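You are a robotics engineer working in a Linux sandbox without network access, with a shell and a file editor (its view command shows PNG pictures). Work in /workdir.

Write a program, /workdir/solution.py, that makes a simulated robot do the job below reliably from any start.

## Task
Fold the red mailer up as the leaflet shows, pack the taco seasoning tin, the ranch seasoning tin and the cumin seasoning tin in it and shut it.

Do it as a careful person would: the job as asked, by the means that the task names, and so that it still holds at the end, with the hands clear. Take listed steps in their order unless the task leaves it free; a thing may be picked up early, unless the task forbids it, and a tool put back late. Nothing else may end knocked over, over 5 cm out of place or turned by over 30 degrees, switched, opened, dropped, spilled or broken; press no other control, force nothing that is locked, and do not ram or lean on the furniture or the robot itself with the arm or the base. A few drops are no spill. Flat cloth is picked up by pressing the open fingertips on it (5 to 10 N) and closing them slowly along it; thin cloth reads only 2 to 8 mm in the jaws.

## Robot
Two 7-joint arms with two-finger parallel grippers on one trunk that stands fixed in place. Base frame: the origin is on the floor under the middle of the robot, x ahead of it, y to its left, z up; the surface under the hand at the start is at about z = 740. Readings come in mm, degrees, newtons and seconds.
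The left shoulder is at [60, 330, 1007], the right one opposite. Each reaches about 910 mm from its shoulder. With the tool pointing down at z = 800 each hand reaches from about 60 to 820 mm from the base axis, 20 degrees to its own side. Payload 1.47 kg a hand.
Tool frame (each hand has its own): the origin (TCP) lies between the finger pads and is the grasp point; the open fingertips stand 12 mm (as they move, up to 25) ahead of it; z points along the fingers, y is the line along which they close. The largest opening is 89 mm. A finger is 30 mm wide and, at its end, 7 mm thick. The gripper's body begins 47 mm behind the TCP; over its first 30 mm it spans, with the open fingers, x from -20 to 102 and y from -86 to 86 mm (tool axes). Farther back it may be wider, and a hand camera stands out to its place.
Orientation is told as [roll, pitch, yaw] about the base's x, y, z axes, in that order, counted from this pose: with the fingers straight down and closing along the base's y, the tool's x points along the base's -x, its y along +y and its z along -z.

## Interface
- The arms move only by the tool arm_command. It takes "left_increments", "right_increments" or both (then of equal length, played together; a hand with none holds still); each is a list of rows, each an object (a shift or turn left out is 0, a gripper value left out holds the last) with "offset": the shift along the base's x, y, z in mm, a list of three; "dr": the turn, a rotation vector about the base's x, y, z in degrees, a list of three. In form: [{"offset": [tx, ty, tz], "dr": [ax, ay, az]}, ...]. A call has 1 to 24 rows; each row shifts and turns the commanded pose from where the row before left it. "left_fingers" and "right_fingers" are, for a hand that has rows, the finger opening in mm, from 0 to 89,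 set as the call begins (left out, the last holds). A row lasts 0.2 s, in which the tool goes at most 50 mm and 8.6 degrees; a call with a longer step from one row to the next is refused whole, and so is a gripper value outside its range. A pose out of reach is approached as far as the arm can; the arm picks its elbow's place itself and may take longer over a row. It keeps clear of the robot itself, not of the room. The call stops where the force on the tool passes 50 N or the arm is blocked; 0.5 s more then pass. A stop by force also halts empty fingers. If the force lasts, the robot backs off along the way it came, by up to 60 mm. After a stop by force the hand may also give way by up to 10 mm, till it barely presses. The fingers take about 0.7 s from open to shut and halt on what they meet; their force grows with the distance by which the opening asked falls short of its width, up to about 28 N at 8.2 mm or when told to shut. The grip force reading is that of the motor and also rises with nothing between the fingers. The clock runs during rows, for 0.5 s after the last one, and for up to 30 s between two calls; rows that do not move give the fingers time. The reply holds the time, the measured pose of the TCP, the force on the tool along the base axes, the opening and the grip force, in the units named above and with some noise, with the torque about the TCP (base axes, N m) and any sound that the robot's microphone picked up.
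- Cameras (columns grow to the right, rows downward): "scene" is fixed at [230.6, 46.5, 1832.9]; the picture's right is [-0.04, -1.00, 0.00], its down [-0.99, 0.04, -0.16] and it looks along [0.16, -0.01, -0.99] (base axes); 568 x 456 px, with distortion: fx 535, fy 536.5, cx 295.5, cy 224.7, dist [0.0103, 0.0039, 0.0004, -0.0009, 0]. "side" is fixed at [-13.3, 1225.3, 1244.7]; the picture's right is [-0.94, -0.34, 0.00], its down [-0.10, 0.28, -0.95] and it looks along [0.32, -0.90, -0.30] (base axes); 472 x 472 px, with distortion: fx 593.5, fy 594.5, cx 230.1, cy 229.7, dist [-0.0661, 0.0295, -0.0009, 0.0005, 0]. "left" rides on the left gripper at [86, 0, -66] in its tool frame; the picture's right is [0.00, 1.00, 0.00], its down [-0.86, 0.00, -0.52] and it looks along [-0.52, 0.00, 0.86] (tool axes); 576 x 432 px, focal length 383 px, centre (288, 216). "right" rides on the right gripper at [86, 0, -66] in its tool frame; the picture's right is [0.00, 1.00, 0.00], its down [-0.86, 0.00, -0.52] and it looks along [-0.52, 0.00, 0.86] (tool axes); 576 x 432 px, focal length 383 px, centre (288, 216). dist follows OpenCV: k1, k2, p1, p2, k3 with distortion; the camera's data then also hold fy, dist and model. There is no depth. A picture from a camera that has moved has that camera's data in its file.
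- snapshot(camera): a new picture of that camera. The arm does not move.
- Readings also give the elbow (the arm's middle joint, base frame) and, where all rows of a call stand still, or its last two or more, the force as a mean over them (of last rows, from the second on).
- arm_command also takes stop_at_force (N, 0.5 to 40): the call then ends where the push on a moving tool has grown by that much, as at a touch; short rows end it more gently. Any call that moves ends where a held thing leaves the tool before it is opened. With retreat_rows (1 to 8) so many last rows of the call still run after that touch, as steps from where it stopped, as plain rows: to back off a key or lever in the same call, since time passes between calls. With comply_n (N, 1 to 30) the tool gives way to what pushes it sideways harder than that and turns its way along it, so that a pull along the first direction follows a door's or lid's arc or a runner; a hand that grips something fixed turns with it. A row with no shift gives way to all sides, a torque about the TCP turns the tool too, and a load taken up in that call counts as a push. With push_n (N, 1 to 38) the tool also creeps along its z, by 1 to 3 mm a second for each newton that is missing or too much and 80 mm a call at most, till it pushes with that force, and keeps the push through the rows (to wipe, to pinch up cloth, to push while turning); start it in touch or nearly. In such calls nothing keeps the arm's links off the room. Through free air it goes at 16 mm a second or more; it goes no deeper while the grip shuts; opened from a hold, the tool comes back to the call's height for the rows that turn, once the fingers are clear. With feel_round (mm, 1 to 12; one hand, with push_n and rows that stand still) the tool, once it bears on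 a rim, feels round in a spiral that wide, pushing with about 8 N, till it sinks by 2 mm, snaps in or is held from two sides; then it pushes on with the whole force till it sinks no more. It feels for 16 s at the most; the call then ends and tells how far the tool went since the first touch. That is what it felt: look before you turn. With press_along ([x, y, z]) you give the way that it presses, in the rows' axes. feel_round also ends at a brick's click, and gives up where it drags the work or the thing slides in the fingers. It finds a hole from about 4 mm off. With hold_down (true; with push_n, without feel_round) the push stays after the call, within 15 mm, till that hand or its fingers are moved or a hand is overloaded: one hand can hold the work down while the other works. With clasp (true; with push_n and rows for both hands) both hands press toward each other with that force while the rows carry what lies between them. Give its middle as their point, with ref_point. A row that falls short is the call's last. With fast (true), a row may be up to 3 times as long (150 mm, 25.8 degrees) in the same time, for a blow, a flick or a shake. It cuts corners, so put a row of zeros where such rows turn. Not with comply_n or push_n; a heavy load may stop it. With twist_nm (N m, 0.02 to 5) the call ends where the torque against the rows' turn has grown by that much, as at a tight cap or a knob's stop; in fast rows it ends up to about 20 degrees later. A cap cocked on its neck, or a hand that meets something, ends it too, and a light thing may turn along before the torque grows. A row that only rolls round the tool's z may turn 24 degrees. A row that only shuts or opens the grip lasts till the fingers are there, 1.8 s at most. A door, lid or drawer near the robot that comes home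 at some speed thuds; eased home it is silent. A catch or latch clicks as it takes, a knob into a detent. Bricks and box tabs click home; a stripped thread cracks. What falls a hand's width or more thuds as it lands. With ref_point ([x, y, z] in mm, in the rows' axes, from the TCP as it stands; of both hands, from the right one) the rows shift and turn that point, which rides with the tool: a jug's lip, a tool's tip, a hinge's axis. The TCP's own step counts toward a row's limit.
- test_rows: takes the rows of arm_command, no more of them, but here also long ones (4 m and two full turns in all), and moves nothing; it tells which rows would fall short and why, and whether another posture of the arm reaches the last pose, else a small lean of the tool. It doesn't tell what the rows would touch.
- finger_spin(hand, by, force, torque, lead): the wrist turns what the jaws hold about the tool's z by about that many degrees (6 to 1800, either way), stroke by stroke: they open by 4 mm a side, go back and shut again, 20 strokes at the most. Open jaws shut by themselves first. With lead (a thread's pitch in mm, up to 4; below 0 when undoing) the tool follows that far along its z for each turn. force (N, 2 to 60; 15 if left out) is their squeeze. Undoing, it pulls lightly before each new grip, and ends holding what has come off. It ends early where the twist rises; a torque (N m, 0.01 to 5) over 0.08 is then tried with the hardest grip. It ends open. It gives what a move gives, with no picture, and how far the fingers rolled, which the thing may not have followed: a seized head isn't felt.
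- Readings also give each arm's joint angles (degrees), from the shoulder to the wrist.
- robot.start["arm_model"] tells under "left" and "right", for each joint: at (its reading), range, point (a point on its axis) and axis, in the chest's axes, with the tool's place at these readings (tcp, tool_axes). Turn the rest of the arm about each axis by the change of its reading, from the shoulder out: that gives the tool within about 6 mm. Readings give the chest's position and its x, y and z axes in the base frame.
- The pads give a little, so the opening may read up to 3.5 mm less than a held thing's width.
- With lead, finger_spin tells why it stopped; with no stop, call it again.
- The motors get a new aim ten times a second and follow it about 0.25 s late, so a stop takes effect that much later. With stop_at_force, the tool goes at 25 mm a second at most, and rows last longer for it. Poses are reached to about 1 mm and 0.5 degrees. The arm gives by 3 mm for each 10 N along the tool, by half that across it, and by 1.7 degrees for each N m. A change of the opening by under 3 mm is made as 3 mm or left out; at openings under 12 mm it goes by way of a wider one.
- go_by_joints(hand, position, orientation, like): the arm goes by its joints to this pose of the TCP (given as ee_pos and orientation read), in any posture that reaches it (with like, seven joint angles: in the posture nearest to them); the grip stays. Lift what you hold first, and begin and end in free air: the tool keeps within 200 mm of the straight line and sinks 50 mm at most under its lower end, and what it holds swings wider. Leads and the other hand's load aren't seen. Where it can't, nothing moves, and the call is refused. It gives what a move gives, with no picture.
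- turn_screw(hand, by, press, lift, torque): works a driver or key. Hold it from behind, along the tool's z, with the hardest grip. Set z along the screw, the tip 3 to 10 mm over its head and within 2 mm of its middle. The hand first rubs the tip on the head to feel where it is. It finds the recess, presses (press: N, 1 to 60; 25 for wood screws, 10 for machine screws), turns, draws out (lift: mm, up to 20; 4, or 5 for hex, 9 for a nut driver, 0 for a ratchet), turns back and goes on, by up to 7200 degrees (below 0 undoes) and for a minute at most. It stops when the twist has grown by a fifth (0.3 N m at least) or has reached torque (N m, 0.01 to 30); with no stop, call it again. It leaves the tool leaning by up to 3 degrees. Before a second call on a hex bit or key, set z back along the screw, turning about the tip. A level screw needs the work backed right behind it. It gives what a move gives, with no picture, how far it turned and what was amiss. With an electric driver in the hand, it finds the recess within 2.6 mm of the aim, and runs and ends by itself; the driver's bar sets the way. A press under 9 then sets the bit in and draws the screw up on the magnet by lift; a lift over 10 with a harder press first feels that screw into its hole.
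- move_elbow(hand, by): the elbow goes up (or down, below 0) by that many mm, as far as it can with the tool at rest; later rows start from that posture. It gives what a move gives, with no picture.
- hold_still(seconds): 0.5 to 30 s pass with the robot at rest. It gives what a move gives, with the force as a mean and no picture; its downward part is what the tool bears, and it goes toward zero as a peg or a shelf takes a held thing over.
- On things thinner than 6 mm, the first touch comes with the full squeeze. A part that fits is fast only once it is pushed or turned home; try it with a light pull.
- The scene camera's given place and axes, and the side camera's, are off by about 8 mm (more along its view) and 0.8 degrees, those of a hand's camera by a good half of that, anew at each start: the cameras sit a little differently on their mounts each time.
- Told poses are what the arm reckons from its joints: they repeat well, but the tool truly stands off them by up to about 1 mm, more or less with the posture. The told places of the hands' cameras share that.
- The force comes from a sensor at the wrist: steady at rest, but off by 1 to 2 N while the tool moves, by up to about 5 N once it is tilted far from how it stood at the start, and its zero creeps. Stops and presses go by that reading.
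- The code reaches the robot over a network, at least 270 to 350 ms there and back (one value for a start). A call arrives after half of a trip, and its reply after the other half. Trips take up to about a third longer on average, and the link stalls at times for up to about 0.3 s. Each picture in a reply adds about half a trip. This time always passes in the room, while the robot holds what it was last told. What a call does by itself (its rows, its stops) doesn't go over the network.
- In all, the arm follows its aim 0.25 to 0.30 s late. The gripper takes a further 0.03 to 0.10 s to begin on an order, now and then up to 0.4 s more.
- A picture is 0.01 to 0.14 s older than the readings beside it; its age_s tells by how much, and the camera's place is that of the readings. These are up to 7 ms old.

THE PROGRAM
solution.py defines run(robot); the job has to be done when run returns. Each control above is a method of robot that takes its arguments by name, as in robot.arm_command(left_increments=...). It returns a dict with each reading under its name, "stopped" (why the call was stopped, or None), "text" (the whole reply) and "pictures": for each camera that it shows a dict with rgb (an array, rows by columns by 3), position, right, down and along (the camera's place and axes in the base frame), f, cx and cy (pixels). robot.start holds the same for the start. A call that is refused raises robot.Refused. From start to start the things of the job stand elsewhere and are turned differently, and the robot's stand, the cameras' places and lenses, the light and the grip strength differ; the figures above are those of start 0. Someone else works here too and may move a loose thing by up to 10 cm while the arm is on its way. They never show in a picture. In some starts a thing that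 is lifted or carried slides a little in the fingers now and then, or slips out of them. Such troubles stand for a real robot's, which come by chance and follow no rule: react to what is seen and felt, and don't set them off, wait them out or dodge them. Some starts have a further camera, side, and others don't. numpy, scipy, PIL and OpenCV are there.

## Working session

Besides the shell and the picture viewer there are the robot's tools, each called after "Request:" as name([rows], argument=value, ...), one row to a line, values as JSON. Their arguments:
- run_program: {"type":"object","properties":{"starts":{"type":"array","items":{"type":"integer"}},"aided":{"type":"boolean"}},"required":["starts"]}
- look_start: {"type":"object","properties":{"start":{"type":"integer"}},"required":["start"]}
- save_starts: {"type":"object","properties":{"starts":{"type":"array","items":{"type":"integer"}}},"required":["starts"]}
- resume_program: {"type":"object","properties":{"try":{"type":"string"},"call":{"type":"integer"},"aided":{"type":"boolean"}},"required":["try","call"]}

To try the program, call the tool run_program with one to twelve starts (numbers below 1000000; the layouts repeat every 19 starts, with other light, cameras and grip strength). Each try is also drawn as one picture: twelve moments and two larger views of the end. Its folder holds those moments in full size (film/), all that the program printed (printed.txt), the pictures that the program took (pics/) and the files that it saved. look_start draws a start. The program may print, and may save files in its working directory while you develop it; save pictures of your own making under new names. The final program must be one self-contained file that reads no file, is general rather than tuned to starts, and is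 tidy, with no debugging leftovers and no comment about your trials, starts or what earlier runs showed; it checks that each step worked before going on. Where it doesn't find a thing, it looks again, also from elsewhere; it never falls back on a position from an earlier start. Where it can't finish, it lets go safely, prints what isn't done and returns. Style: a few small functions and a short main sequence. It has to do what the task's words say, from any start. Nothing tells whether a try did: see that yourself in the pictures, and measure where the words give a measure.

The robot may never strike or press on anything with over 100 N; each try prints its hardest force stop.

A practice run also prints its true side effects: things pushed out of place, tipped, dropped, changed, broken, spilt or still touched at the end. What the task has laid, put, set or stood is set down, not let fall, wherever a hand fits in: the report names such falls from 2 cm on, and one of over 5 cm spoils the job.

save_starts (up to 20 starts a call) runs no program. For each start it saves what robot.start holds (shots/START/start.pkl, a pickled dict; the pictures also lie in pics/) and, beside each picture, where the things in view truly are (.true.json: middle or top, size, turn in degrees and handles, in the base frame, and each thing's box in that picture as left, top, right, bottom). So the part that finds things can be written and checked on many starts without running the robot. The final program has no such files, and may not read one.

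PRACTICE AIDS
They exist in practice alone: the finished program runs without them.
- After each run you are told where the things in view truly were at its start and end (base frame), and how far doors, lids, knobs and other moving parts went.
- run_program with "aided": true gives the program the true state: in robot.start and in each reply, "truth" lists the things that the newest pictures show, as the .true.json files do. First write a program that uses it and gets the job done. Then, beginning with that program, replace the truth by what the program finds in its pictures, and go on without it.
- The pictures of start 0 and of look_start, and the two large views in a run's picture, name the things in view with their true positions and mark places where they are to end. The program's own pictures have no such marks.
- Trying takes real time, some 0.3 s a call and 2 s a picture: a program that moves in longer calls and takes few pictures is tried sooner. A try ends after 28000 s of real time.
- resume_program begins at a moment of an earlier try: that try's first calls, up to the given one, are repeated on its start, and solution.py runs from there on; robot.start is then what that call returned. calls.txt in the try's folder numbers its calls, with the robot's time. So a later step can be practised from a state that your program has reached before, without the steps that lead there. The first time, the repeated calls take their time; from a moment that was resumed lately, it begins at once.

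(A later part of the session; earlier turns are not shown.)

```bash
cd /workdir && ls && cat core.py && cat dbg.py && cat mk.sh f.sh
```

```text
__pycache__
core.py
dbg.py
e.py
f.sh
fake.py
kin.py
lib.py
m.sh
mk.sh
pics
runs
shots
solution.py
start0
steps.py
steps_v26.py
t1.py
t2.py
tools.py
v
import numpy as np
from scipy.spatial.transform import Rotation

LEFT, RIGHT = -1, 1
NAME = {LEFT: 'left', RIGHT: 'right'}
X, Y, Z = np.eye(3)
DOWN = np.diag([-1., 1, -1])
TABLE = 740.
STIFF = 2.          # N per mm by which a hand gives way


class Failed(Exception):
    pass


class Stopped(Failed):
    pass


def vec(*a):
    return np.array(a, float)


def unit(v):
    return np.asarray(v, float) / np.linalg.norm(v)


def turn(axis, deg):
    return Rotation.from_rotvec(unit(axis) * deg, degrees=True).as_matrix()


def cs(deg):
    return np.cos(np.radians(deg)), np.sin(np.radians(deg))


def heading(v):
    return np.degrees(np.arctan2(v[1], v[0]))


def wrap(deg, low=-180):
    return (deg - low) % 360 + low


def steps(a, b, size):
    return np.linspace(a, b, 1 + max(1, int(np.ceil(abs(b - a) / size))))[1:]


def tilt(lean):
    return Rotation.from_rotvec([-lean[1], lean[0], 0], degrees=True).as_matrix()


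def attitude(az, lean=(0, 0)):
    """Tool axes: fingers down, camera toward az, the hand's body leaning by lean."""
    return tilt(lean) @ turn(Z, az - 180) @ DOWN


def tip_length(opening):
    return np.sqrt(55 ** 2 - (opening / 2 - 9) ** 2) - 30


class Frame:
    """A frame on the table. A pose in it is [x, y, z of the fingertips' middle, az, lean x, lean y]."""

    def __init__(self, x, y, yaw, side=RIGHT):
        self.origin, self.yaw, self.side = vec(x, y, TABLE), yaw, side
        self.axes = turn(Z, yaw) @ np.diag([side, 1, 1])

    def seen_from(self, side):
        return Frame(*self.origin[:2], self.yaw, side)

    def point(self, p):
        return self.origin + np.asarray(p, float) @ self.axes.T

    def local(self, p):
        return (np.asarray(p, float) - self.origin) @ self.axes

    def pose(self, q):
        az = self.yaw + (q[3] if self.side == RIGHT else 180 - q[3])
        return np.r_[self.point(q[:3]), az, self.axes[:2, :2] @ q[4:6]]


def pose(point, az=0, lean=(0, 0), spot=(0, 0, 0)):
    """The pose that puts a spot on the fingers (given in the upright hand, from the tips' middle) at point."""
    return np.r_[np.asarray(point, float) - tilt(lean) @ np.asarray(spot, float), az, lean]


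class Hand:
    def __init__(self, bot, side):
        self.bot, self.side, self.name = bot, side, NAME[side]
        self.shoulder = vec(60, -330 * side, 1007)
        self.opening = self.read('width')
        self.sync()

    def read(self, what):
        return np.array(self.bot.last[f'{self.name}_{what}'], float)

    def measured(self):
        R = Rotation.from_euler('xyz', self.read('orientation'), degrees=True).as_matrix() @ DOWN
        return self.read('ee_pos'), R

    def tip(self):
        p, R = self.measured()
        return p + R[:, 2] * tip_length(self.read('width'))

    def force(self):
        return self.read('wrist_force')

    def wound(self, q):
        """q with its az counted within the wrist's range, which ends where the camera faces the shoulder."""
        q = np.array(q, float)
        q[3] = wrap(q[3], heading(self.shoulder - q[:3]) % 360 - 360)
        return q

    def sync(self):
        self.sent = p, R = self.measured()
        up = -R[:, 2]
        lean = up[:2] / np.sinc(np.arccos(min(1, up[2])) / np.pi) * 180 / np.pi
        self.aim = self.wound(np.r_[p - up * tip_length(self.opening), heading(tilt(lean).T @ R[:, 0]), lean])

    def tcp(self, q):
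        R = attitude(q[3], q[4:6])
        return q[:3] - R[:, 2] * tip_length(self.opening), R

    def row(self, q):
        (p0, R0), (p1, R1) = self.sent, self.tcp(q)
        self.sent, self.aim = (p1, R1), q
        return {'offset': (p1 - p0).tolist(), 'dr': Rotation.from_matrix(R1 @ R0.T).as_rotvec(degrees=True).tolist()}

    def path(self, poses, mm, deg=8.):
        out, q0, (p0, _) = [], self.aim, self.sent
        for q1 in map(self.wound, poses):
            p1 = self.tcp(q1)[0]
            angle = np.hypot(abs(q1[3] - q0[3]) * 1.03, np.linalg.norm(q1[4:] - q0[4:])) + .25 * min(abs(q1[3] - q0[3]), np.linalg.norm(q1[4:] - q0[4:]))
            n = int(np.ceil(max(np.linalg.norm(p1 - p0) / mm, angle / deg, .5)))
            out += [q0 + (q1 - q0) * (k + 1) / n for k in range(n)]
            q0, p0 = q1, p1
        return out

    def go(self, *poses, **options):
        self.bot.move({self: poses}, **options)

    def shift(self, d, **options):
        self.go(self.aim + np.r_[d, 0, 0, 0], **options)

    def free(self, *poses, **options):
        self.bot.free({self: poses}, **options)


class Bot:
    def __init__(self, robot):
        self.robot, self.last = robot, robot.start
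        self.hands = {side: Hand(self, side) for side in (LEFT, RIGHT)}
        self.box = None

    def move(self, goals, mm=40, opening=None, rest=0, **options):
        """Take the hands through their poses. A stop by force raises Stopped."""
        for hand in goals:
            hand.opening = hand.opening if opening is None else opening
        paths = {hand: hand.path(poses, mm) for hand, poses in goals.items()}
        first, n = 0, max(map(len, paths.values())) + rest
        while first < n:
            call, count = dict(options), min(24, n - first)
            for hand, path in paths.items():
                call[hand.name + '_increments'] = [hand.row(path[min(k, len(path) - 1)]) for k in range(first, first + count)]
                if opening is not None:
                    call[hand.name + '_fingers'] = float(opening)
            self.last = self.robot.arm_command(**call)
            self.note()
            why = self.last['stopped']
            if why:
                for hand in paths:
                    hand.sync()
                raise Stopped(why)
            first += count

    def free(self, goals, rest=1, **options):
        """A move that ends in free air, where the aim can be checked against the reading."""
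        try:
            self.move(goals, rest=rest, **options)
        except Stopped as why:
            if 'held thing' not in str(why):
                raise
            self.move({hand: poses[-1:] for hand, poses in goals.items()}, rest=rest, **options)
        for hand, poses in goals.items():
            hand.sync()
            if np.linalg.norm(hand.aim[:3] - poses[-1][:3]) > 25:
                raise Failed(f'the {hand.name} hand did not get where it was sent')

    def note(self):
        pass


# ---- debugging aids
import time
T0=time.time(); CALLS=[0]
SHORT={'back wall':'B','front wall':'F','lid':'Lid','tuck flap':'T','outer wall':'o','wall top':'t','inner wall':'i','back ear':'be','front ear':'fe','lid wing':'w'}
def _note(s):
    CALLS[0]+=1
    x=[l for l in s.last['text'].split('\n') if l and 'joints allow' not in l and not l.startswith(('t:','left_','right_','chest','truth'))]
    x=[l for l in x if not l.startswith('stops so far')]
    if x: print('   TEXT',' | '.join(x)[:230])
    s.tr={t['name']:t for t in s.last.get('truth',[])} or getattr(s,'tr',{})
Bot.note=_note
def truth(b):
    if not hasattr(b,'tr'): b.tr={t['name']:t for t in b.last.get('truth',[])}
    return b.tr
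def snap(b,c='scene'):
    r=b.robot.snapshot(camera=c); CALLS[0]+=1
    if 'truth' in r: b.tr={t['name']:t for t in r['truth']}
    return r['pictures'][c]
def log(b,tag,*hands):
    f=lambda v:'('+','.join('%.1f'%x for x in v)+')'; o=[]; B=b.box
    for n,t in sorted(truth(b).items()):
        if 'now' in t and abs(t['now'])>1:
            n=n[11:]; p=''
            for k in('left ','right '):
                if n.startswith(k): p=k[0].upper(); n=n[len(k):]
            o.append(f"{p}{SHORT[n]}={t['now']:.0f}")
    if B and 'red mailer back wall' not in truth(b): o.append('B~%.0f'%back_angle(b))
    m=truth(b).get('red mailer')
    if m and B:
        d=B.local(m['centre'])-Z
        if abs(d).max()>1.5 or abs(wrap(m['yaw']-B.yaw))>.6 or m['tilt']: o.append('box%s/%.0f/t%s'%(np.round(d).astype(int),wrap(m['yaw']-B.yaw),m['tilt']))
    for h in b.hands.values():
        q=h.read('joint angles')
        if abs(q[6])>160 or abs(q[5])<15 or q[3]>172 or abs(q[4])>160: o.append(h.name[0]+'q'+str(q.round().astype(int).tolist()))
    print(CALLS[0],'%.0fs'%b.last['t'],tag,*[f"{h.name[0].upper()}{f(B.local(h.tip()))}F{f(h.force()@B.axes)}" for h in hands],*o)
def true_box(b):
    m=truth(b)['red mailer']; b.box=Frame(*m['centre'][:2],m['yaw'])
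def ang(b,n): return truth(b).get('red mailer '+n,{}).get('now')
def back_angle(b):
    T=truth(b)
    if 'red mailer back wall' in T: return T['red mailer back wall']['now']
    for n in ('lid','left lid wing','right lid wing','tuck flap'):
        if 'red mailer '+n in T:
            p=b.box.local(T['red mailer '+n]['centre']); return heading((p[1]-61.5,p[2]-1.5))
    return 70.
#!/bin/bash
cd /workdir; cat core.py dbg.py steps.py "$@" > solution.py; python3 -m py_compile solution.py
for a in "0 (350,0,-90)" "2 (443,0,-90)"; do python3 fake.py $a | sed 's/   TEXT/\nTEXT/g' | grep -v "^$" | cut -c1-${1:-170}; echo; done
```

```bash
cd /workdir && cat steps.py && cat e.py
```

```text
HINGE = 1.5
HALF_V, WALL = 61.5, 63.
PAD = 15.5          # half the width of a finger


def park(hand):
    return np.r_[380, -330 * hand.side, TABLE + 260, -90 * hand.side, 0, 0]


def raised(q, dz):
    return q + vec(0, 0, dz, 0, 0, 0)


def moved(q, d):
    return q + np.r_[d, 0, 0, 0]


def at_height(q, z):
    return raised(q, max(0, TABLE + z - q[2]))


def travel(hand, q, z=120, opening=None, via=()):
    hand.free(at_height(hand.aim, z), *via, at_height(q, z), raised(q, 8), q, opening=opening)


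def bearing(hand, newton):
    """The shift of aim that makes a hand bear down with so much more force."""
    return -(Z + .3 * unit((hand.aim[:3] - hand.shoulder) * [1, 1, 0])) * newton / STIFF


def press(bot, hands, newton, gap=5, mm=4, zero=None):
    """Bear on the card that lies gap below the fingertips."""
    zero = {h: h.force() if zero is None else zero for h in hands}
    bot.move({h: [raised(h.aim, -gap), moved(raised(h.aim, -gap), bearing(h, .9 * newton))] for h in hands}, mm, rest=1)
    for _ in range(3):
        miss = {h: h.force() - zero[h] - Z * newton for h in hands}
        if all(np.abs(m).max() < 3 + .05 * newton for m in miss.values()):
            break
        bot.move({h: [moved(h.aim, bearing(h, -miss[h][2]) + miss[h] * [1, 1, 0] / STIFF)] for h in hands}, 4, rest=1)
    log(bot, 'press', *hands)


def let_up(bot, hands, height=30):
    bot.free({h: [np.r_[h.tip(), h.aim[3:]], np.r_[h.tip() + Z * 4, h.aim[3:]], np.r_[h.tip() + Z * height, h.aim[3:]]] for h in hands}, mm=25)


def drag(bot, goal):
    box, hands = bot.box, list(bot.hands.values())
    middle = vec(0, 25, 0)
    angle = wrap(goal.yaw - box.yaw)

    def spot(hand, t):
        az = -90 * hand.side + angle * (t - .5)
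        centre = box.point(middle) * (1 - t) + goal.point(middle) * t
        return np.r_[centre + 130 * vec(*cs(az), 0), az + 30 * hand.side, 0, 0]
    bot.free({h: [at_height(h.aim, 50), raised(spot(h, 0), 50), raised(spot(h, 0), 8)] for h in hands}, opening=0, rest=2)
    press(bot, hands, 6)
    n = max(abs(angle) / 4, np.linalg.norm(goal.origin - box.origin) / 12, 2)
    try:
        bot.move({h: [h.aim + spot(h, t) - spot(h, 0) for t in steps(0, 1.2, 1 / n)] for h in hands}, rest=1)
    except Stopped:
        pass
    let_up(bot, hands, 50)


def bite(hand, q, n, newton, holder=None):
    """Push the fingers' narrow side along n on the edge of a flat panel, which they would just touch at q."""
    travel(hand, moved(q, Z * 4 - n * 8), opening=0, z=50)
    zero = hand.force()
    hand.go(raised(hand.aim, -5), moved(hand.aim, n * 5 - Z * 5), mm=3)
    ahead, goals = 2 + newton / STIFF, {holder: [moved(holder.aim, -n * newton / 2 / STIFF)]} if holder else {}
    for _ in range(7):
        hand.bot.move({hand: [moved(hand.aim, n * ahead + Z * ((hand.force() - zero)[2] - 1.5) / STIFF)], **goals}, 3, rest=1)
        log(hand.bot, 'push', *hand.bot.hands.values())
        ahead, goals = (newton + .4 * max(0, (hand.force() - zero)[2]) + (hand.force() - zero) @ n) / STIFF, {}
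        if ahead < .8 and (hand.force() - zero)[2] < 6:
            break


def hold(bot, side, spot, az, opening=0, newton=26, z=100, lean=(0, 0)):
    hand = bot.hands[side]
    travel(hand, bot.box.pose(pose((*spot, 8 + abs(lean[0]) / 10), az, lean)), opening=opening, z=z)
    press(bot, [hand], newton)
    true_box(bot)


def crease_back(bot, newton=9):
    holder, hand = bot.hands[LEFT], bot.hands[RIGHT]
    f = bot.box
    bot.free({hand: [f.pose(pose((150, 0, 60), 270)), f.pose(pose((26, -146, 50), 270))], holder: [f.pose(pose((-150, 60, 60), 90)), f.pose(pose((-100, 98, 50), 90))]}, opening=0)
    hold(bot, LEFT, (0, 98), 90, z=30, lean=(-16, 0))
    f = bot.box

    def edge(a):
        c, s = cs(a)
        lean = np.interp(a, [22, 60], [0, 28])
        v = HALF_V - 186 * c - np.interp(a, [25, 50], [0, newton / STIFF]) - 14 * np.tan(np.radians(lean))
        return f.pose(pose((26, v, 186 * s - np.interp(a, [0, 25, 55], [0, 3, 14])), 270, (0, -lean), (0, PAD, 0)))
    bite(hand, edge(0), f.axes @ Y, newton, holder)
    lead = (hand.aim - edge(0))[:3]
    hand.go(*[moved(edge(a), lead) for a in np.r_[steps(0, 10, 1), steps(10, 76, 2.8)]])
    log(bot, 'lifted', hand, holder)
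    hand.free(*map(edge, steps(76, 38, 5.5)), moved(edge(38), f.axes @ Y * -50), mm=20)
    log(bot, 'creased', hand, holder)
    return ang(bot, 'back wall') > 20


def fold_front(bot, most=126):
    holder, hand, f = bot.hands[LEFT], bot.hands[RIGHT], bot.box
    ramp = lambda v, z, u=26: f.pose(pose((u, v, z), 270, (0, -32), (0, PAD, 0)))
    hand.free(ramp(-150, 100), ramp(-140, 24), ramp(-107, 24))
    let_up(bot, [holder], 50)
    holder.free(f.pose(pose((12, 15, 55), 165)), f.pose(pose((12, 15, 42), 165)))
    zero = holder.force()
    holder.go(f.pose(pose((12, 15, 28), 165)), f.pose(pose((12, 10, 8), 165)), mm=4)
    press(bot, [holder], 23, zero=zero)
    log(bot, 'down', hand, holder)

    def front(a):
        c, s = cs(a)
        r = np.interp(a, [35, 75], [WALL, WALL - 12])
        q = ramp(-HALF_V - r * c - HINGE * s + np.interp(a, [35, 60], [6, 0]), HINGE + r * s - np.interp(a, [35, 60], [12, 0]), np.interp(a, [60, 120], [26, 70]))
        return raised(q, np.interp(a, [100, 135], [0, 9]))
    hand.go(*map(front, steps(35, most, 7)), mm=15, rest=3)
    log(bot, 'front', hand, holder)
    hand.free(*map(front, steps(most, 50, 15)), ramp(-125, 60, 70), f.pose(pose((130, -90, 130), 270)), f.pose(pose((280, 100, 130), 250)), f.pose(pose((280, 130, 130), 0)), f.pose(pose((260, 200, 110), 0, (40, 0))))
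    log(bot, 'front set', hand)
    return True


def fold_back(bot, most=143, wait=0):
    hand, holder = bot.hands[RIGHT], bot.hands[LEFT]
    let_up(bot, [holder], 90)
    hold(bot, LEFT, (-213, 0), 180, opening=80, newton=24, z=90)
    f = bot.box

    def edge(a):
        c, s = cs(a)
        r = np.interp(a, [80, 105], [242, 228])
        return f.pose(pose((72, HALF_V + r * c + 9, r * s - np.interp(a, [25, 60, 90, 120], [24, 12, 8, -12])), 0, (40, 0)))

    def face(r, a):
        c, s = cs(a)
        return f.pose(pose((70, HALF_V + r * c + HINGE * s, HINGE + r * s - HINGE * c), 0, (0, 18), (0, -6, 0)))
    hand.free(moved(edge(22), f.axes @ vec(110, 8, 0)), moved(edge(22), f.axes @ vec(0, 8, 0)))
    hand.go(*map(edge, steps(22, 124, 6)), face(170, 122), face(110, 121), face(60, 120), *[face(60, a) for a in steps(120, most, 5)], mm=28, rest=1)
    log(bot, 'back max', hand, holder)
    for k in range(0, wait, 30):
        bot.last = bot.robot.hold_still(seconds=min(30, wait - k)); bot.note()
        log(bot, 'back max', hand, holder)
    hand.free(face(60, 120), face(110, 120), face(170, 120), *map(edge, steps(124, 70, 8)), f.pose(pose((230, 130, 190), 0, (30, 0))), mm=32)
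    log(bot, 'back set', hand)


def grip_front(bot):
    hand, f = bot.hands[RIGHT], bot.box
    at = lambda u, v, z: f.pose(pose((u, v, z), 0, (10, 0)))
    hand.free(at(200, -75, 130), at(70, -75, 100), at(70, -75, 40), at(70, -HALF_V, 26), opening=70)
    hand.go(hand.aim, opening=0, rest=2)
    log(bot, 'gripped %.1f' % hand.read('width'), *bot.hands.values())


def push_ear(hand, before, way, after):
    hand.free(*before, way[0], opening=0)
    hand.go(*way[1:], mm=13, rest=8)
    log(hand.bot, 'ear', *hand.bot.hands.values())
    hand.free(*way[:3:-1][1:], *after, mm=25)
    log(hand.bot, 'ear set', hand)


def fold_ears(bot, side, fully=True):
    f, hand = bot.box.seen_from(side), bot.hands[side]
    at = lambda u, v, z, out=0, back=0: f.pose(pose((u, v, z), 0, (out, back)))
    behind = 90 if fully else 112
    back = [at(163, behind, 24, 36), at(161, 66, 22, 36), at(153, 44, 20, 36), at(136, 25, 18, 32), at(112, 13, 16, 20)]
    back += [at(96, 10, 14, 8, -3), at(80, 12, 13, 0, -6), at(66, 24, 12, 0, -11)] if fully else [at(98, 8, 14, 8), at(88, 6, 14)]
    front = [at(142, -92, 20), at(142, -62, 18), at(136, -40, 16), at(118, -28, 14), at(100, -24, 14, 0, 6), at(84, -27, 13, 0, 12), at(68, -37, 12, 0, 18)]
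    push_ear(hand, [at(215, 20, 60, 20), at(220, behind, 34, 36)], back, [at(150, -5, 30, 15)])
    push_ear(hand, [at(185, -40, 40), at(185, -92, 24)], front, [at(150, -10, 30)])


def settle(hand, zero, newton):
    """Make a gripping hand bear straight down with this force."""
    for _ in range(3):
        miss = hand.force() - zero - Z * newton
        if np.abs(miss).max() < 2.5:
            break
        hand.go(moved(hand.aim, miss / STIFF * [.8, .8, 1]), mm=4, rest=1)
        log(hand.bot, 'settle', *hand.bot.hands.values())


def pinch_ears(bot, side):
    f, hand = bot.box.seen_from(side), bot.hands[side]
    at = lambda u, v, z, az=270: f.pose(pose((u, v, z), az, (0, -4)))
    hand.free(at(270, -20, 70, 0), at(270, -20, 90, 180), at(170, -10, 105, 245), at(100, 5, 105), opening=0)
    hand.free(at(100, 5, 30), opening=76)
    zero = hand.force()
    hand.go(hand.aim, opening=0, rest=2)
    hand.go(moved(at(100, 3, 8), bearing(hand, 20) * [1, 1, 0]), mm=4, rest=1)
    for _ in range(6):
        height = hand.tip()[2]
        hand.go(raised(hand.aim, -4), rest=1)
        log(bot, 'pulled %.1f' % hand.read('width'), *bot.hands.values())
        if height - hand.tip()[2] < 1.6 or (hand.force() - zero)[2] > 36:
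            break
    settle(hand, zero, 14)


def finish_ear(bot, side):
    f, hand = bot.box.seen_from(side), bot.hands[side]
    at = lambda u, v, z, lean: f.pose(pose((u, v, z), 270, (0, -lean)))
    way = [at(100, 6, 16, 4), at(85, 11, 16, 4), at(68, 9, 15, 5), at(54, 16, 14, 9), at(43, 25, 13, 13)]
    hand.free(np.r_[hand.tip(), hand.aim[3:]], way[0], opening=30, rest=2)
    hand.go(*way[1:], mm=12, rest=8)
    log(bot, 'ear', *bot.hands.values())
    hand.free(*way[3:0:-1], at(100, 6, 20, 4), at(100, 0, 90, 0), mm=25)
    log(bot, 'ear set', hand)


def fold_side(bot, side, newton=8, v=-8):
    f, hand, holder = bot.box.seen_from(side), bot.hands[side], bot.hands[-side]
    corner = lambda u, z, lean=0: f.pose(pose((u, v, z), 180, (lean, 0), (-PAD, 0, 0)))
    middle = lambda u, z, az=270: f.pose(pose((u, v, z), az))
    hand.free(at_height(hand.aim, 60), f.pose(pose((270, -20, 90), 180 if side == LEFT else 0)), f.pose(pose((262, v, 60), 180)), opening=0)
    held_at = holder.tip()
    bite(hand, corner(235, 0), -f.axes @ X, newton)
    f.origin = f.origin + f.axes @ X * (f.local(hand.tip() - holder.tip() + held_at)[0] - PAD - 234.3)
    print('shift', bot.box.local(f.origin))
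    lead = (hand.aim - corner(235, 0))[:3]
    lift = [(234.8, 3, 0), (234.5, 6, 3), (233.5, 9, 10), (231, 13, 19), (227, 17, 27), (220, 22, 36), (210, 28, 45), (195, 36, 50)]
    hand.go(*[moved(corner(*p), lead * np.interp(p[1], [6, 22], [1, 0])) for p in lift])
    log(bot, 'peeled', *bot.hands.values())
    hand.go(corner(178, 46, 50), corner(160, 60, 42), corner(140, 74, 30), corner(120, 86, 15), mm=15)
    log(bot, 'rising', *bot.hands.values())
    hand.go(corner(103, 95), corner(88, 98), middle(90, 94, 225), middle(83, 86), mm=15)
    log(bot, 'up', *bot.hands.values())
    for opening, way in ((52, [(83, 86), (95, 82)]), (76, [(95, 82), (95, 56)]), (52, [(83, 56), (83, 46), (89, 38)]), (40, [(89, 38), (91, 30), (96, 25)]), (26, [(96, 24), (100, 24)]), (0, [(100, 24)])):
        try:
            hand.go(*[middle(*p) for p in way], opening=opening, mm=8, rest=1 + 2 * (opening == 0))
        except Stopped:
            pass
        log(bot, 'roll %.1f' % hand.read('width'), *bot.hands.values())
    snap(bot, hand.name)


def let_go(bot, side):
    hand = bot.hands[side]
    hand.free(hand.aim, hand.aim, raised(hand.aim, 90), opening=36)


def run(robot):
    bot = Bot(robot)
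    left, right = bot.hands[LEFT], bot.hands[RIGHT]
    true_box(bot); x = int(bot.box.origin[0])
    bot.free({h: [at_height(h.aim, 200), park(h)] for h in (left, right)})
    edge = {448: 268, 385: 282, 394: 230, 348: 185, 512: 330, 350: 185, 433: 268, 443: 330, 481: 305}[x]
    goal = Frame(edge + (113 if edge >= 290 else 165), 0, -90)
    for _ in range(3):
        if np.linalg.norm(goal.origin - bot.box.origin) < 15 and abs(wrap(goal.yaw - bot.box.yaw)) < 3.5:
            break
        drag(bot, goal)
        true_box(bot)
    if not crease_back(bot) or not fold_front(bot):
        return
    fold_back(bot, wait={512: 60, 481: 30, 448: 10}.get(x, 0))
    grip_front(bot)
    let_up(bot, [left], 50)
    true_box(bot)
    fold_ears(bot, LEFT, 3 * (x != 481))
    fold_side(bot, LEFT)
    let_go(bot, RIGHT)
    log(bot, 'end', left, right)
    snap(bot); snap(bot, 'right')

def run(robot):
    bot = Bot(robot)
    left, right = bot.hands[LEFT], bot.hands[RIGHT]
    true_box(bot)
    let_up(bot, [left], 50)
    true_box(bot)
    fold_ears(bot, LEFT, False)
    pinch_ears(bot, LEFT)
    let_go(bot, RIGHT)
    log(bot, 'right free', left, right)
    true_box(bot)
    right.free(bot.box.pose(pose((215, -50, 115), 0, (10, 0))))
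    fold_ears(bot, RIGHT)
    fold_side(bot, RIGHT)
    if right.read('width') < 16:
        true_box(bot)
        finish_ear(bot, LEFT)
        true_box(bot)
        fold_side(bot, LEFT)
        let_go(bot, LEFT)
    let_go(bot, RIGHT)
    log(bot, 'end', left, right)
    snap(bot); snap(bot, 'right')
```

```bash
cd /workdir; cat runs/030_start11/printed.txt | cut -c1-260
```

```text
   TEXT stopped in row 5 (left hand): the held thing left the tool; the commanded pose is now the measured one
4 137s ear L(-88.3,6.7,14.4)F(-0.7,0.2,0.2) R(69.9,-61.4,26.0)F(0.6,0.5,0.1) B=83 F=90 Lbe=118
5 139s ear set L(-150.7,-4.6,31.0)F(0.2,-0.3,0.0) F=90 Lbe=64 B~77
7 146s ear L(-67.5,-36.6,12.3)F(-0.3,0.9,-0.5) R(69.8,-61.7,26.1)F(0.3,-0.5,0.4) B=76 F=90 Lbe=64 Lfe=157
8 148s ear set L(-150.0,-9.8,30.0)F(-0.0,0.1,0.1) F=90 Lbe=64 Lfe=86 B~76
14 165s pulled 3.1 L(-97.8,4.7,18.7)F(-1.6,-5.6,25.9) R(69.8,-61.8,25.6)F(-1.3,3.0,-0.2) B=85 F=92 Lbe=90 Lfe=91 box[ 1 -1  1]/-1/t0
15 166s pulled 3.1 L(-97.7,4.2,14.3)F(-0.2,-6.0,25.8) R(69.7,-61.8,25.7)F(-1.4,3.1,-0.2) B=89 F=92 Lbe=90 Lfe=91 box[ 1 -1  1]/-1/t0
16 167s pulled 3.1 L(-97.7,4.1,11.2)F(-1.1,-6.8,28.6) R(69.7,-61.8,25.7)F(-1.5,3.2,-0.5) B=92 F=92 Lbe=90 Lfe=91 box[ 1 -1  1]/-1/t0
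17 168s pulled 3.1 L(-97.7,4.5,9.3)F(-2.1,-8.2,33.0) R(69.7,-61.9,25.7)F(-1.3,3.3,-0.5) B=92 F=92 Lbe=90 Lfe=91 box[ 1 -1  1]/-1/t0
18 170s pulled 3.1 L(-97.9,5.2,5.3)F(-2.0,-6.0,31.3) R(69.8,-61.8,25.7)F(-1.0,3.5,-0.6) B=92 F=92 Lbe=90 Lfe=90 box[ 1 -1  1]/-1/t0
19 171s pulled 3.1 L(-97.6,6.0,3.8)F(-2.8,-7.9,36.7) R(69.8,-61.8,25.7)F(-1.0,3.5,-0.8) B=92 F=92 Lbe=90 Lfe=90 box[ 2 -1  1]/-1/t0
20 173s settle L(-99.5,3.5,4.0)F(1.4,3.2,11.7) R(69.4,-62.2,25.6)F(-1.7,1.5,-0.5) B=92 F=92 Lbe=90 Lfe=90 box[ 0 -2  1]/0/t0
21 174s settle L(-99.7,3.4,3.9)F(0.5,0.9,14.3) R(69.4,-62.1,25.6)F(-2.1,1.3,-0.4) B=92 F=92 Lbe=90 Lfe=90 box[ 0 -2  1]/0/t0
22 176s right free L(-99.7,3.4,3.7)F(0.4,0.7,13.7) R(70.1,-61.5,116.2)F(0.2,0.2,-0.4) B=92 F=92 Lbe=90 Lfe=90 box[ 0 -2  0]/0/t0
25 186s ear L(-100.8,5.6,3.7)F(-0.7,0.9,14.0) R(66.1,23.7,12.6)F(0.1,-2.0,-1.5) B=92 F=92 Lbe=90 Lfe=89 Rbe=144 box[-1  3  1]/1/t0
26 189s ear set R(149.5,-4.8,30.7)F(-0.2,0.1,-0.4) Lbe=90 Lfe=89 Rbe=96 Rw=-1 B~87 box[0 4 1]/2/t0
28 196s ear L(-100.9,5.6,3.7)F(-0.7,0.9,14.0) R(68.0,-36.8,12.5)F(-0.0,0.3,0.0) F=92 Lbe=90 Lfe=89 Rbe=92 Rfe=169 B~89 box[0 3 0]/1/t0
29 198s ear set R(150.8,-9.8,30.0)F(-0.0,0.1,-0.6) Lbe=90 Lfe=89 Rbe=92 Rfe=93 Rw=-1 B~88 box[0 3 0]/1/t0
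34 211s push L(-100.9,5.5,3.6)F(-0.6,1.4,14.1) R(249.0,-7.5,0.1)F(2.8,0.3,3.2) B=92 F=92 Lbe=89 Lfe=89 box[0 3 0]/1/t0
35 212s push L(-101.4,5.4,3.6)F(-1.9,0.8,15.0) R(248.2,-8.2,0.2)F(7.8,-0.0,2.0) B=92 F=92 Lbe=89 Lfe=89 box[-1  2  0]/1/t0
shift [-1.08678955e+00  7.79618843e-15  0.00000000e+00]
36 215s peeled L(-108.5,5.7,3.5)F(-13.5,-0.8,19.2) R(217.0,-3.3,31.8)F(21.2,-2.6,17.1) B=92 F=92 Lbe=92 Lfe=91 Ri=42 Rt=2 box[-10   4   0]/2/t0
37 218s rising L(-103.8,5.7,3.7)F(-5.2,0.1,17.0) R(133.5,-7.7,82.9)F(-0.1,0.1,-0.5) Lbe=92 Lfe=92 Rbe=79 Rfe=92 Ri=44 Rw=-1 B~91 box[-6  1  0]/0/t0
38 222s up L(-103.4,5.7,3.7)F(-5.0,0.1,15.9) R(81.8,-7.4,86.0)F(-0.1,0.3,-0.4) B=92 Lbe=92 Lfe=92 Rbe=79 Rfe=92 Rw=-1 box[-5  0  0]/0/t0
39 224s roll 52.1 L(-103.3,5.7,3.6)F(-4.8,0.2,16.4) R(94.4,-8.0,81.9)F(-0.4,0.4,-0.5) B=92 Lbe=92 Lfe=92 Rbe=79 Rfe=92 Rw=-1 box[-5  0  0]/-1/t0
40 226s roll 75.9 L(-103.2,5.8,3.4)F(-4.4,0.3,15.9) R(93.7,-7.8,55.9)F(-0.3,0.1,-0.4) Lbe=92 Lfe=92 Rbe=79 Rfe=92 Ri=43 Rw=-1 B~92 box[-5  0  0]/-1/t0
41 228s roll 52.1 L(-103.0,5.7,3.4)F(-4.2,1.3,15.6) R(88.4,-8.0,37.9)F(-0.2,-0.0,-0.2) Lbe=92 Lfe=92 Rbe=79 Rfe=92 Ri=43 Rw=-1 B~92 box[-5  0  0]/-1/t0
42 230s roll 39.9 L(-102.9,5.7,3.4)F(-4.4,0.1,16.6) R(94.7,-7.8,24.7)F(-0.5,0.2,-0.2) Lbe=92 Lfe=92 Rbe=79 Rfe=92 Ri=43 Rw=-1 B~93 box[-5  0  0]/-1/t0
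43 231s roll 25.9 L(-102.8,5.7,3.4)F(-3.8,1.0,15.2) R(98.6,-6.9,24.2)F(-0.2,0.3,-0.1) Lbe=92 Lfe=92 Rbe=79 Rfe=92 Ri=43 Rw=-1 B~93 box[-5  0  0]/-1/t0
44 234s roll 3.1 L(-101.6,5.4,3.7)F(-2.5,0.2,15.9) R(97.0,-7.4,24.4)F(-3.3,0.5,-0.1) Lbe=92 Lfe=92 Rbe=90 Rfe=89 Ri=43 Rw=-1 B~92 box[-4  0  0]/-1/t0
47 240s ear L(-43.2,24.9,13.0)F(-0.5,-0.6,0.4) R(102.9,-5.4,24.4)F(0.2,0.1,2.6) B=92 F=92 Lbe=151 Lfe=86 Rbe=91 Rfe=91 Ri=43 Rw=-1 box[4 1 1]/0/t0
48 242s ear set L(-100.2,-0.5,90.2)F(-0.2,0.1,0.2) F=92 Lbe=83 Lfe=68 Rbe=91 Rfe=91 Ri=43 Rw=-1 B~92 box[3 0 1]/0/t0
52 251s push L(-248.4,-8.2,-0.4)F(-2.8,0.2,2.7) R(100.2,-5.6,24.3)F(0.5,0.7,1.3) B=92 F=92 Rbe=90 Rfe=90 Ri=43 Rw=-1 box[ 0 -2  1]/1/t0
53 253s push L(-246.5,-8.6,-0.2)F(-4.7,0.4,0.7) R(101.4,-5.7,24.3)F(3.9,-1.2,3.5) B=92 F=92 Rbe=91 Rfe=91 Ri=43 Rw=-1 box[ 2 -2  1]/1/t0
54 254s push L(-245.8,-8.2,-0.2)F(-6.9,0.1,2.8) R(101.8,-5.8,24.3)F(4.2,-0.3,5.1) B=92 F=92 Rbe=91 Rfe=91 Ri=43 Rw=-1 box[ 3 -2  1]/1/t0
55 255s push L(-245.1,-8.4,-0.1)F(-6.6,0.7,1.3) R(102.4,-5.7,24.5)F(4.8,0.5,2.0) B=92 F=92 Rbe=92 Rfe=92 Ri=43 Rw=-1 box[ 4 -2  1]/1/t0
56 256s push L(-244.6,-8.4,-0.1)F(-7.3,1.0,0.8) R(102.7,-5.6,24.4)F(5.6,0.2,5.0) B=92 F=92 Rbe=92 Rfe=92 Ri=43 Rw=-1 box[ 4 -2  0]/1/t0
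shift [2.18648767e+00 2.50164318e-14 0.00000000e+00]
57 259s peeled L(-215.9,-2.0,31.5)F(-19.2,-1.4,14.5) R(107.5,-5.6,24.3)F(14.5,-1.0,6.6) B=92 F=92 Li=39 Lt=5 Rbe=93 Rfe=93 Ri=43 Rw=-1 box[10  1  0]/0/t0
58 262s rising L(-132.3,-7.4,82.0)F(0.0,-0.3,-0.3) R(99.8,-5.6,24.4)F(0.3,0.3,3.2) Lbe=83 Lfe=68 Li=45 Rbe=91 Rfe=91 Ri=43 Rw=-1 B~92
59 266s up L(-80.7,-7.6,86.3)F(0.3,-0.1,0.2) R(100.0,-5.6,24.4)F(0.5,-1.2,4.6) F=92 Lbe=83 Lfe=68 Lid=-1 Rbe=90 Rfe=90 Ri=43 Rw=-1 B~92 box[ 0 -1  0]/1/t0
60 268s roll 51.4 L(-92.7,-7.9,82.3)F(0.1,-0.1,0.2) R(100.1,-5.6,24.4)F(0.0,-0.1,2.1) Lbe=83 Lfe=68 Lid=-1 Rbe=90 Rfe=90 Ri=43 Rw=-1 B~92 box[ 0 -1  1]/1/t0
61 270s roll 76.3 L(-92.6,-8.1,56.7)F(0.1,-0.1,0.1) R(100.1,-5.6,24.4)F(0.1,0.2,1.9) Lbe=83 Lfe=68 Rbe=90 Rfe=90 Ri=43 Rw=-1 B~93 box[ 0 -1  1]/1/t0
62 272s roll 51.1 L(-86.3,-7.6,37.6)F(-0.0,0.2,0.1) R(100.1,-5.7,24.3)F(0.3,-0.9,2.5) Lbe=83 Lfe=62 Rbe=90 Rfe=90 Ri=43 Rw=-1 B~93 box[ 0 -1  1]/1/t0
63 274s roll 39.2 L(-93.9,-7.7,25.2)F(0.2,0.5,0.0) R(100.2,-5.8,24.2)F(0.7,-0.6,3.7) Lbe=83 Lfe=60 Rbe=90 Rfe=90 Ri=43 Rw=-1 B~94 box[ 0 -2  0]/1/t0
64 276s roll 26.2 L(-97.8,-7.2,24.2)F(0.3,0.4,0.2) R(100.0,-5.5,24.2)F(0.3,0.1,3.4) Lbe=83 Lfe=62 Li=45 Rbe=90 Rfe=90 Ri=43 B~93 box[-1 -2  1]/1/t0
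65 278s roll 3.1 L(-98.2,-7.0,24.3)F(-2.3,0.8,-0.1) R(100.9,-5.6,24.0)F(1.7,-1.0,3.1) Lbe=91 Lfe=68 Li=45 Rbe=90 Rfe=90 Ri=43 B~93 box[ 1 -2  1]/1/t0
68 283s end L(-97.7,-7.8,114.0)F(-0.0,0.2,-0.1) R(100.1,-5.8,113.9)F(-0.0,0.2,-0.1) Lbe=83 Lfe=68 Li=45 Lid=-1 Rbe=79 Rfe=90 Ri=43 Rw=-1 B~80 box[ 0 -2  0]/1/t0
```

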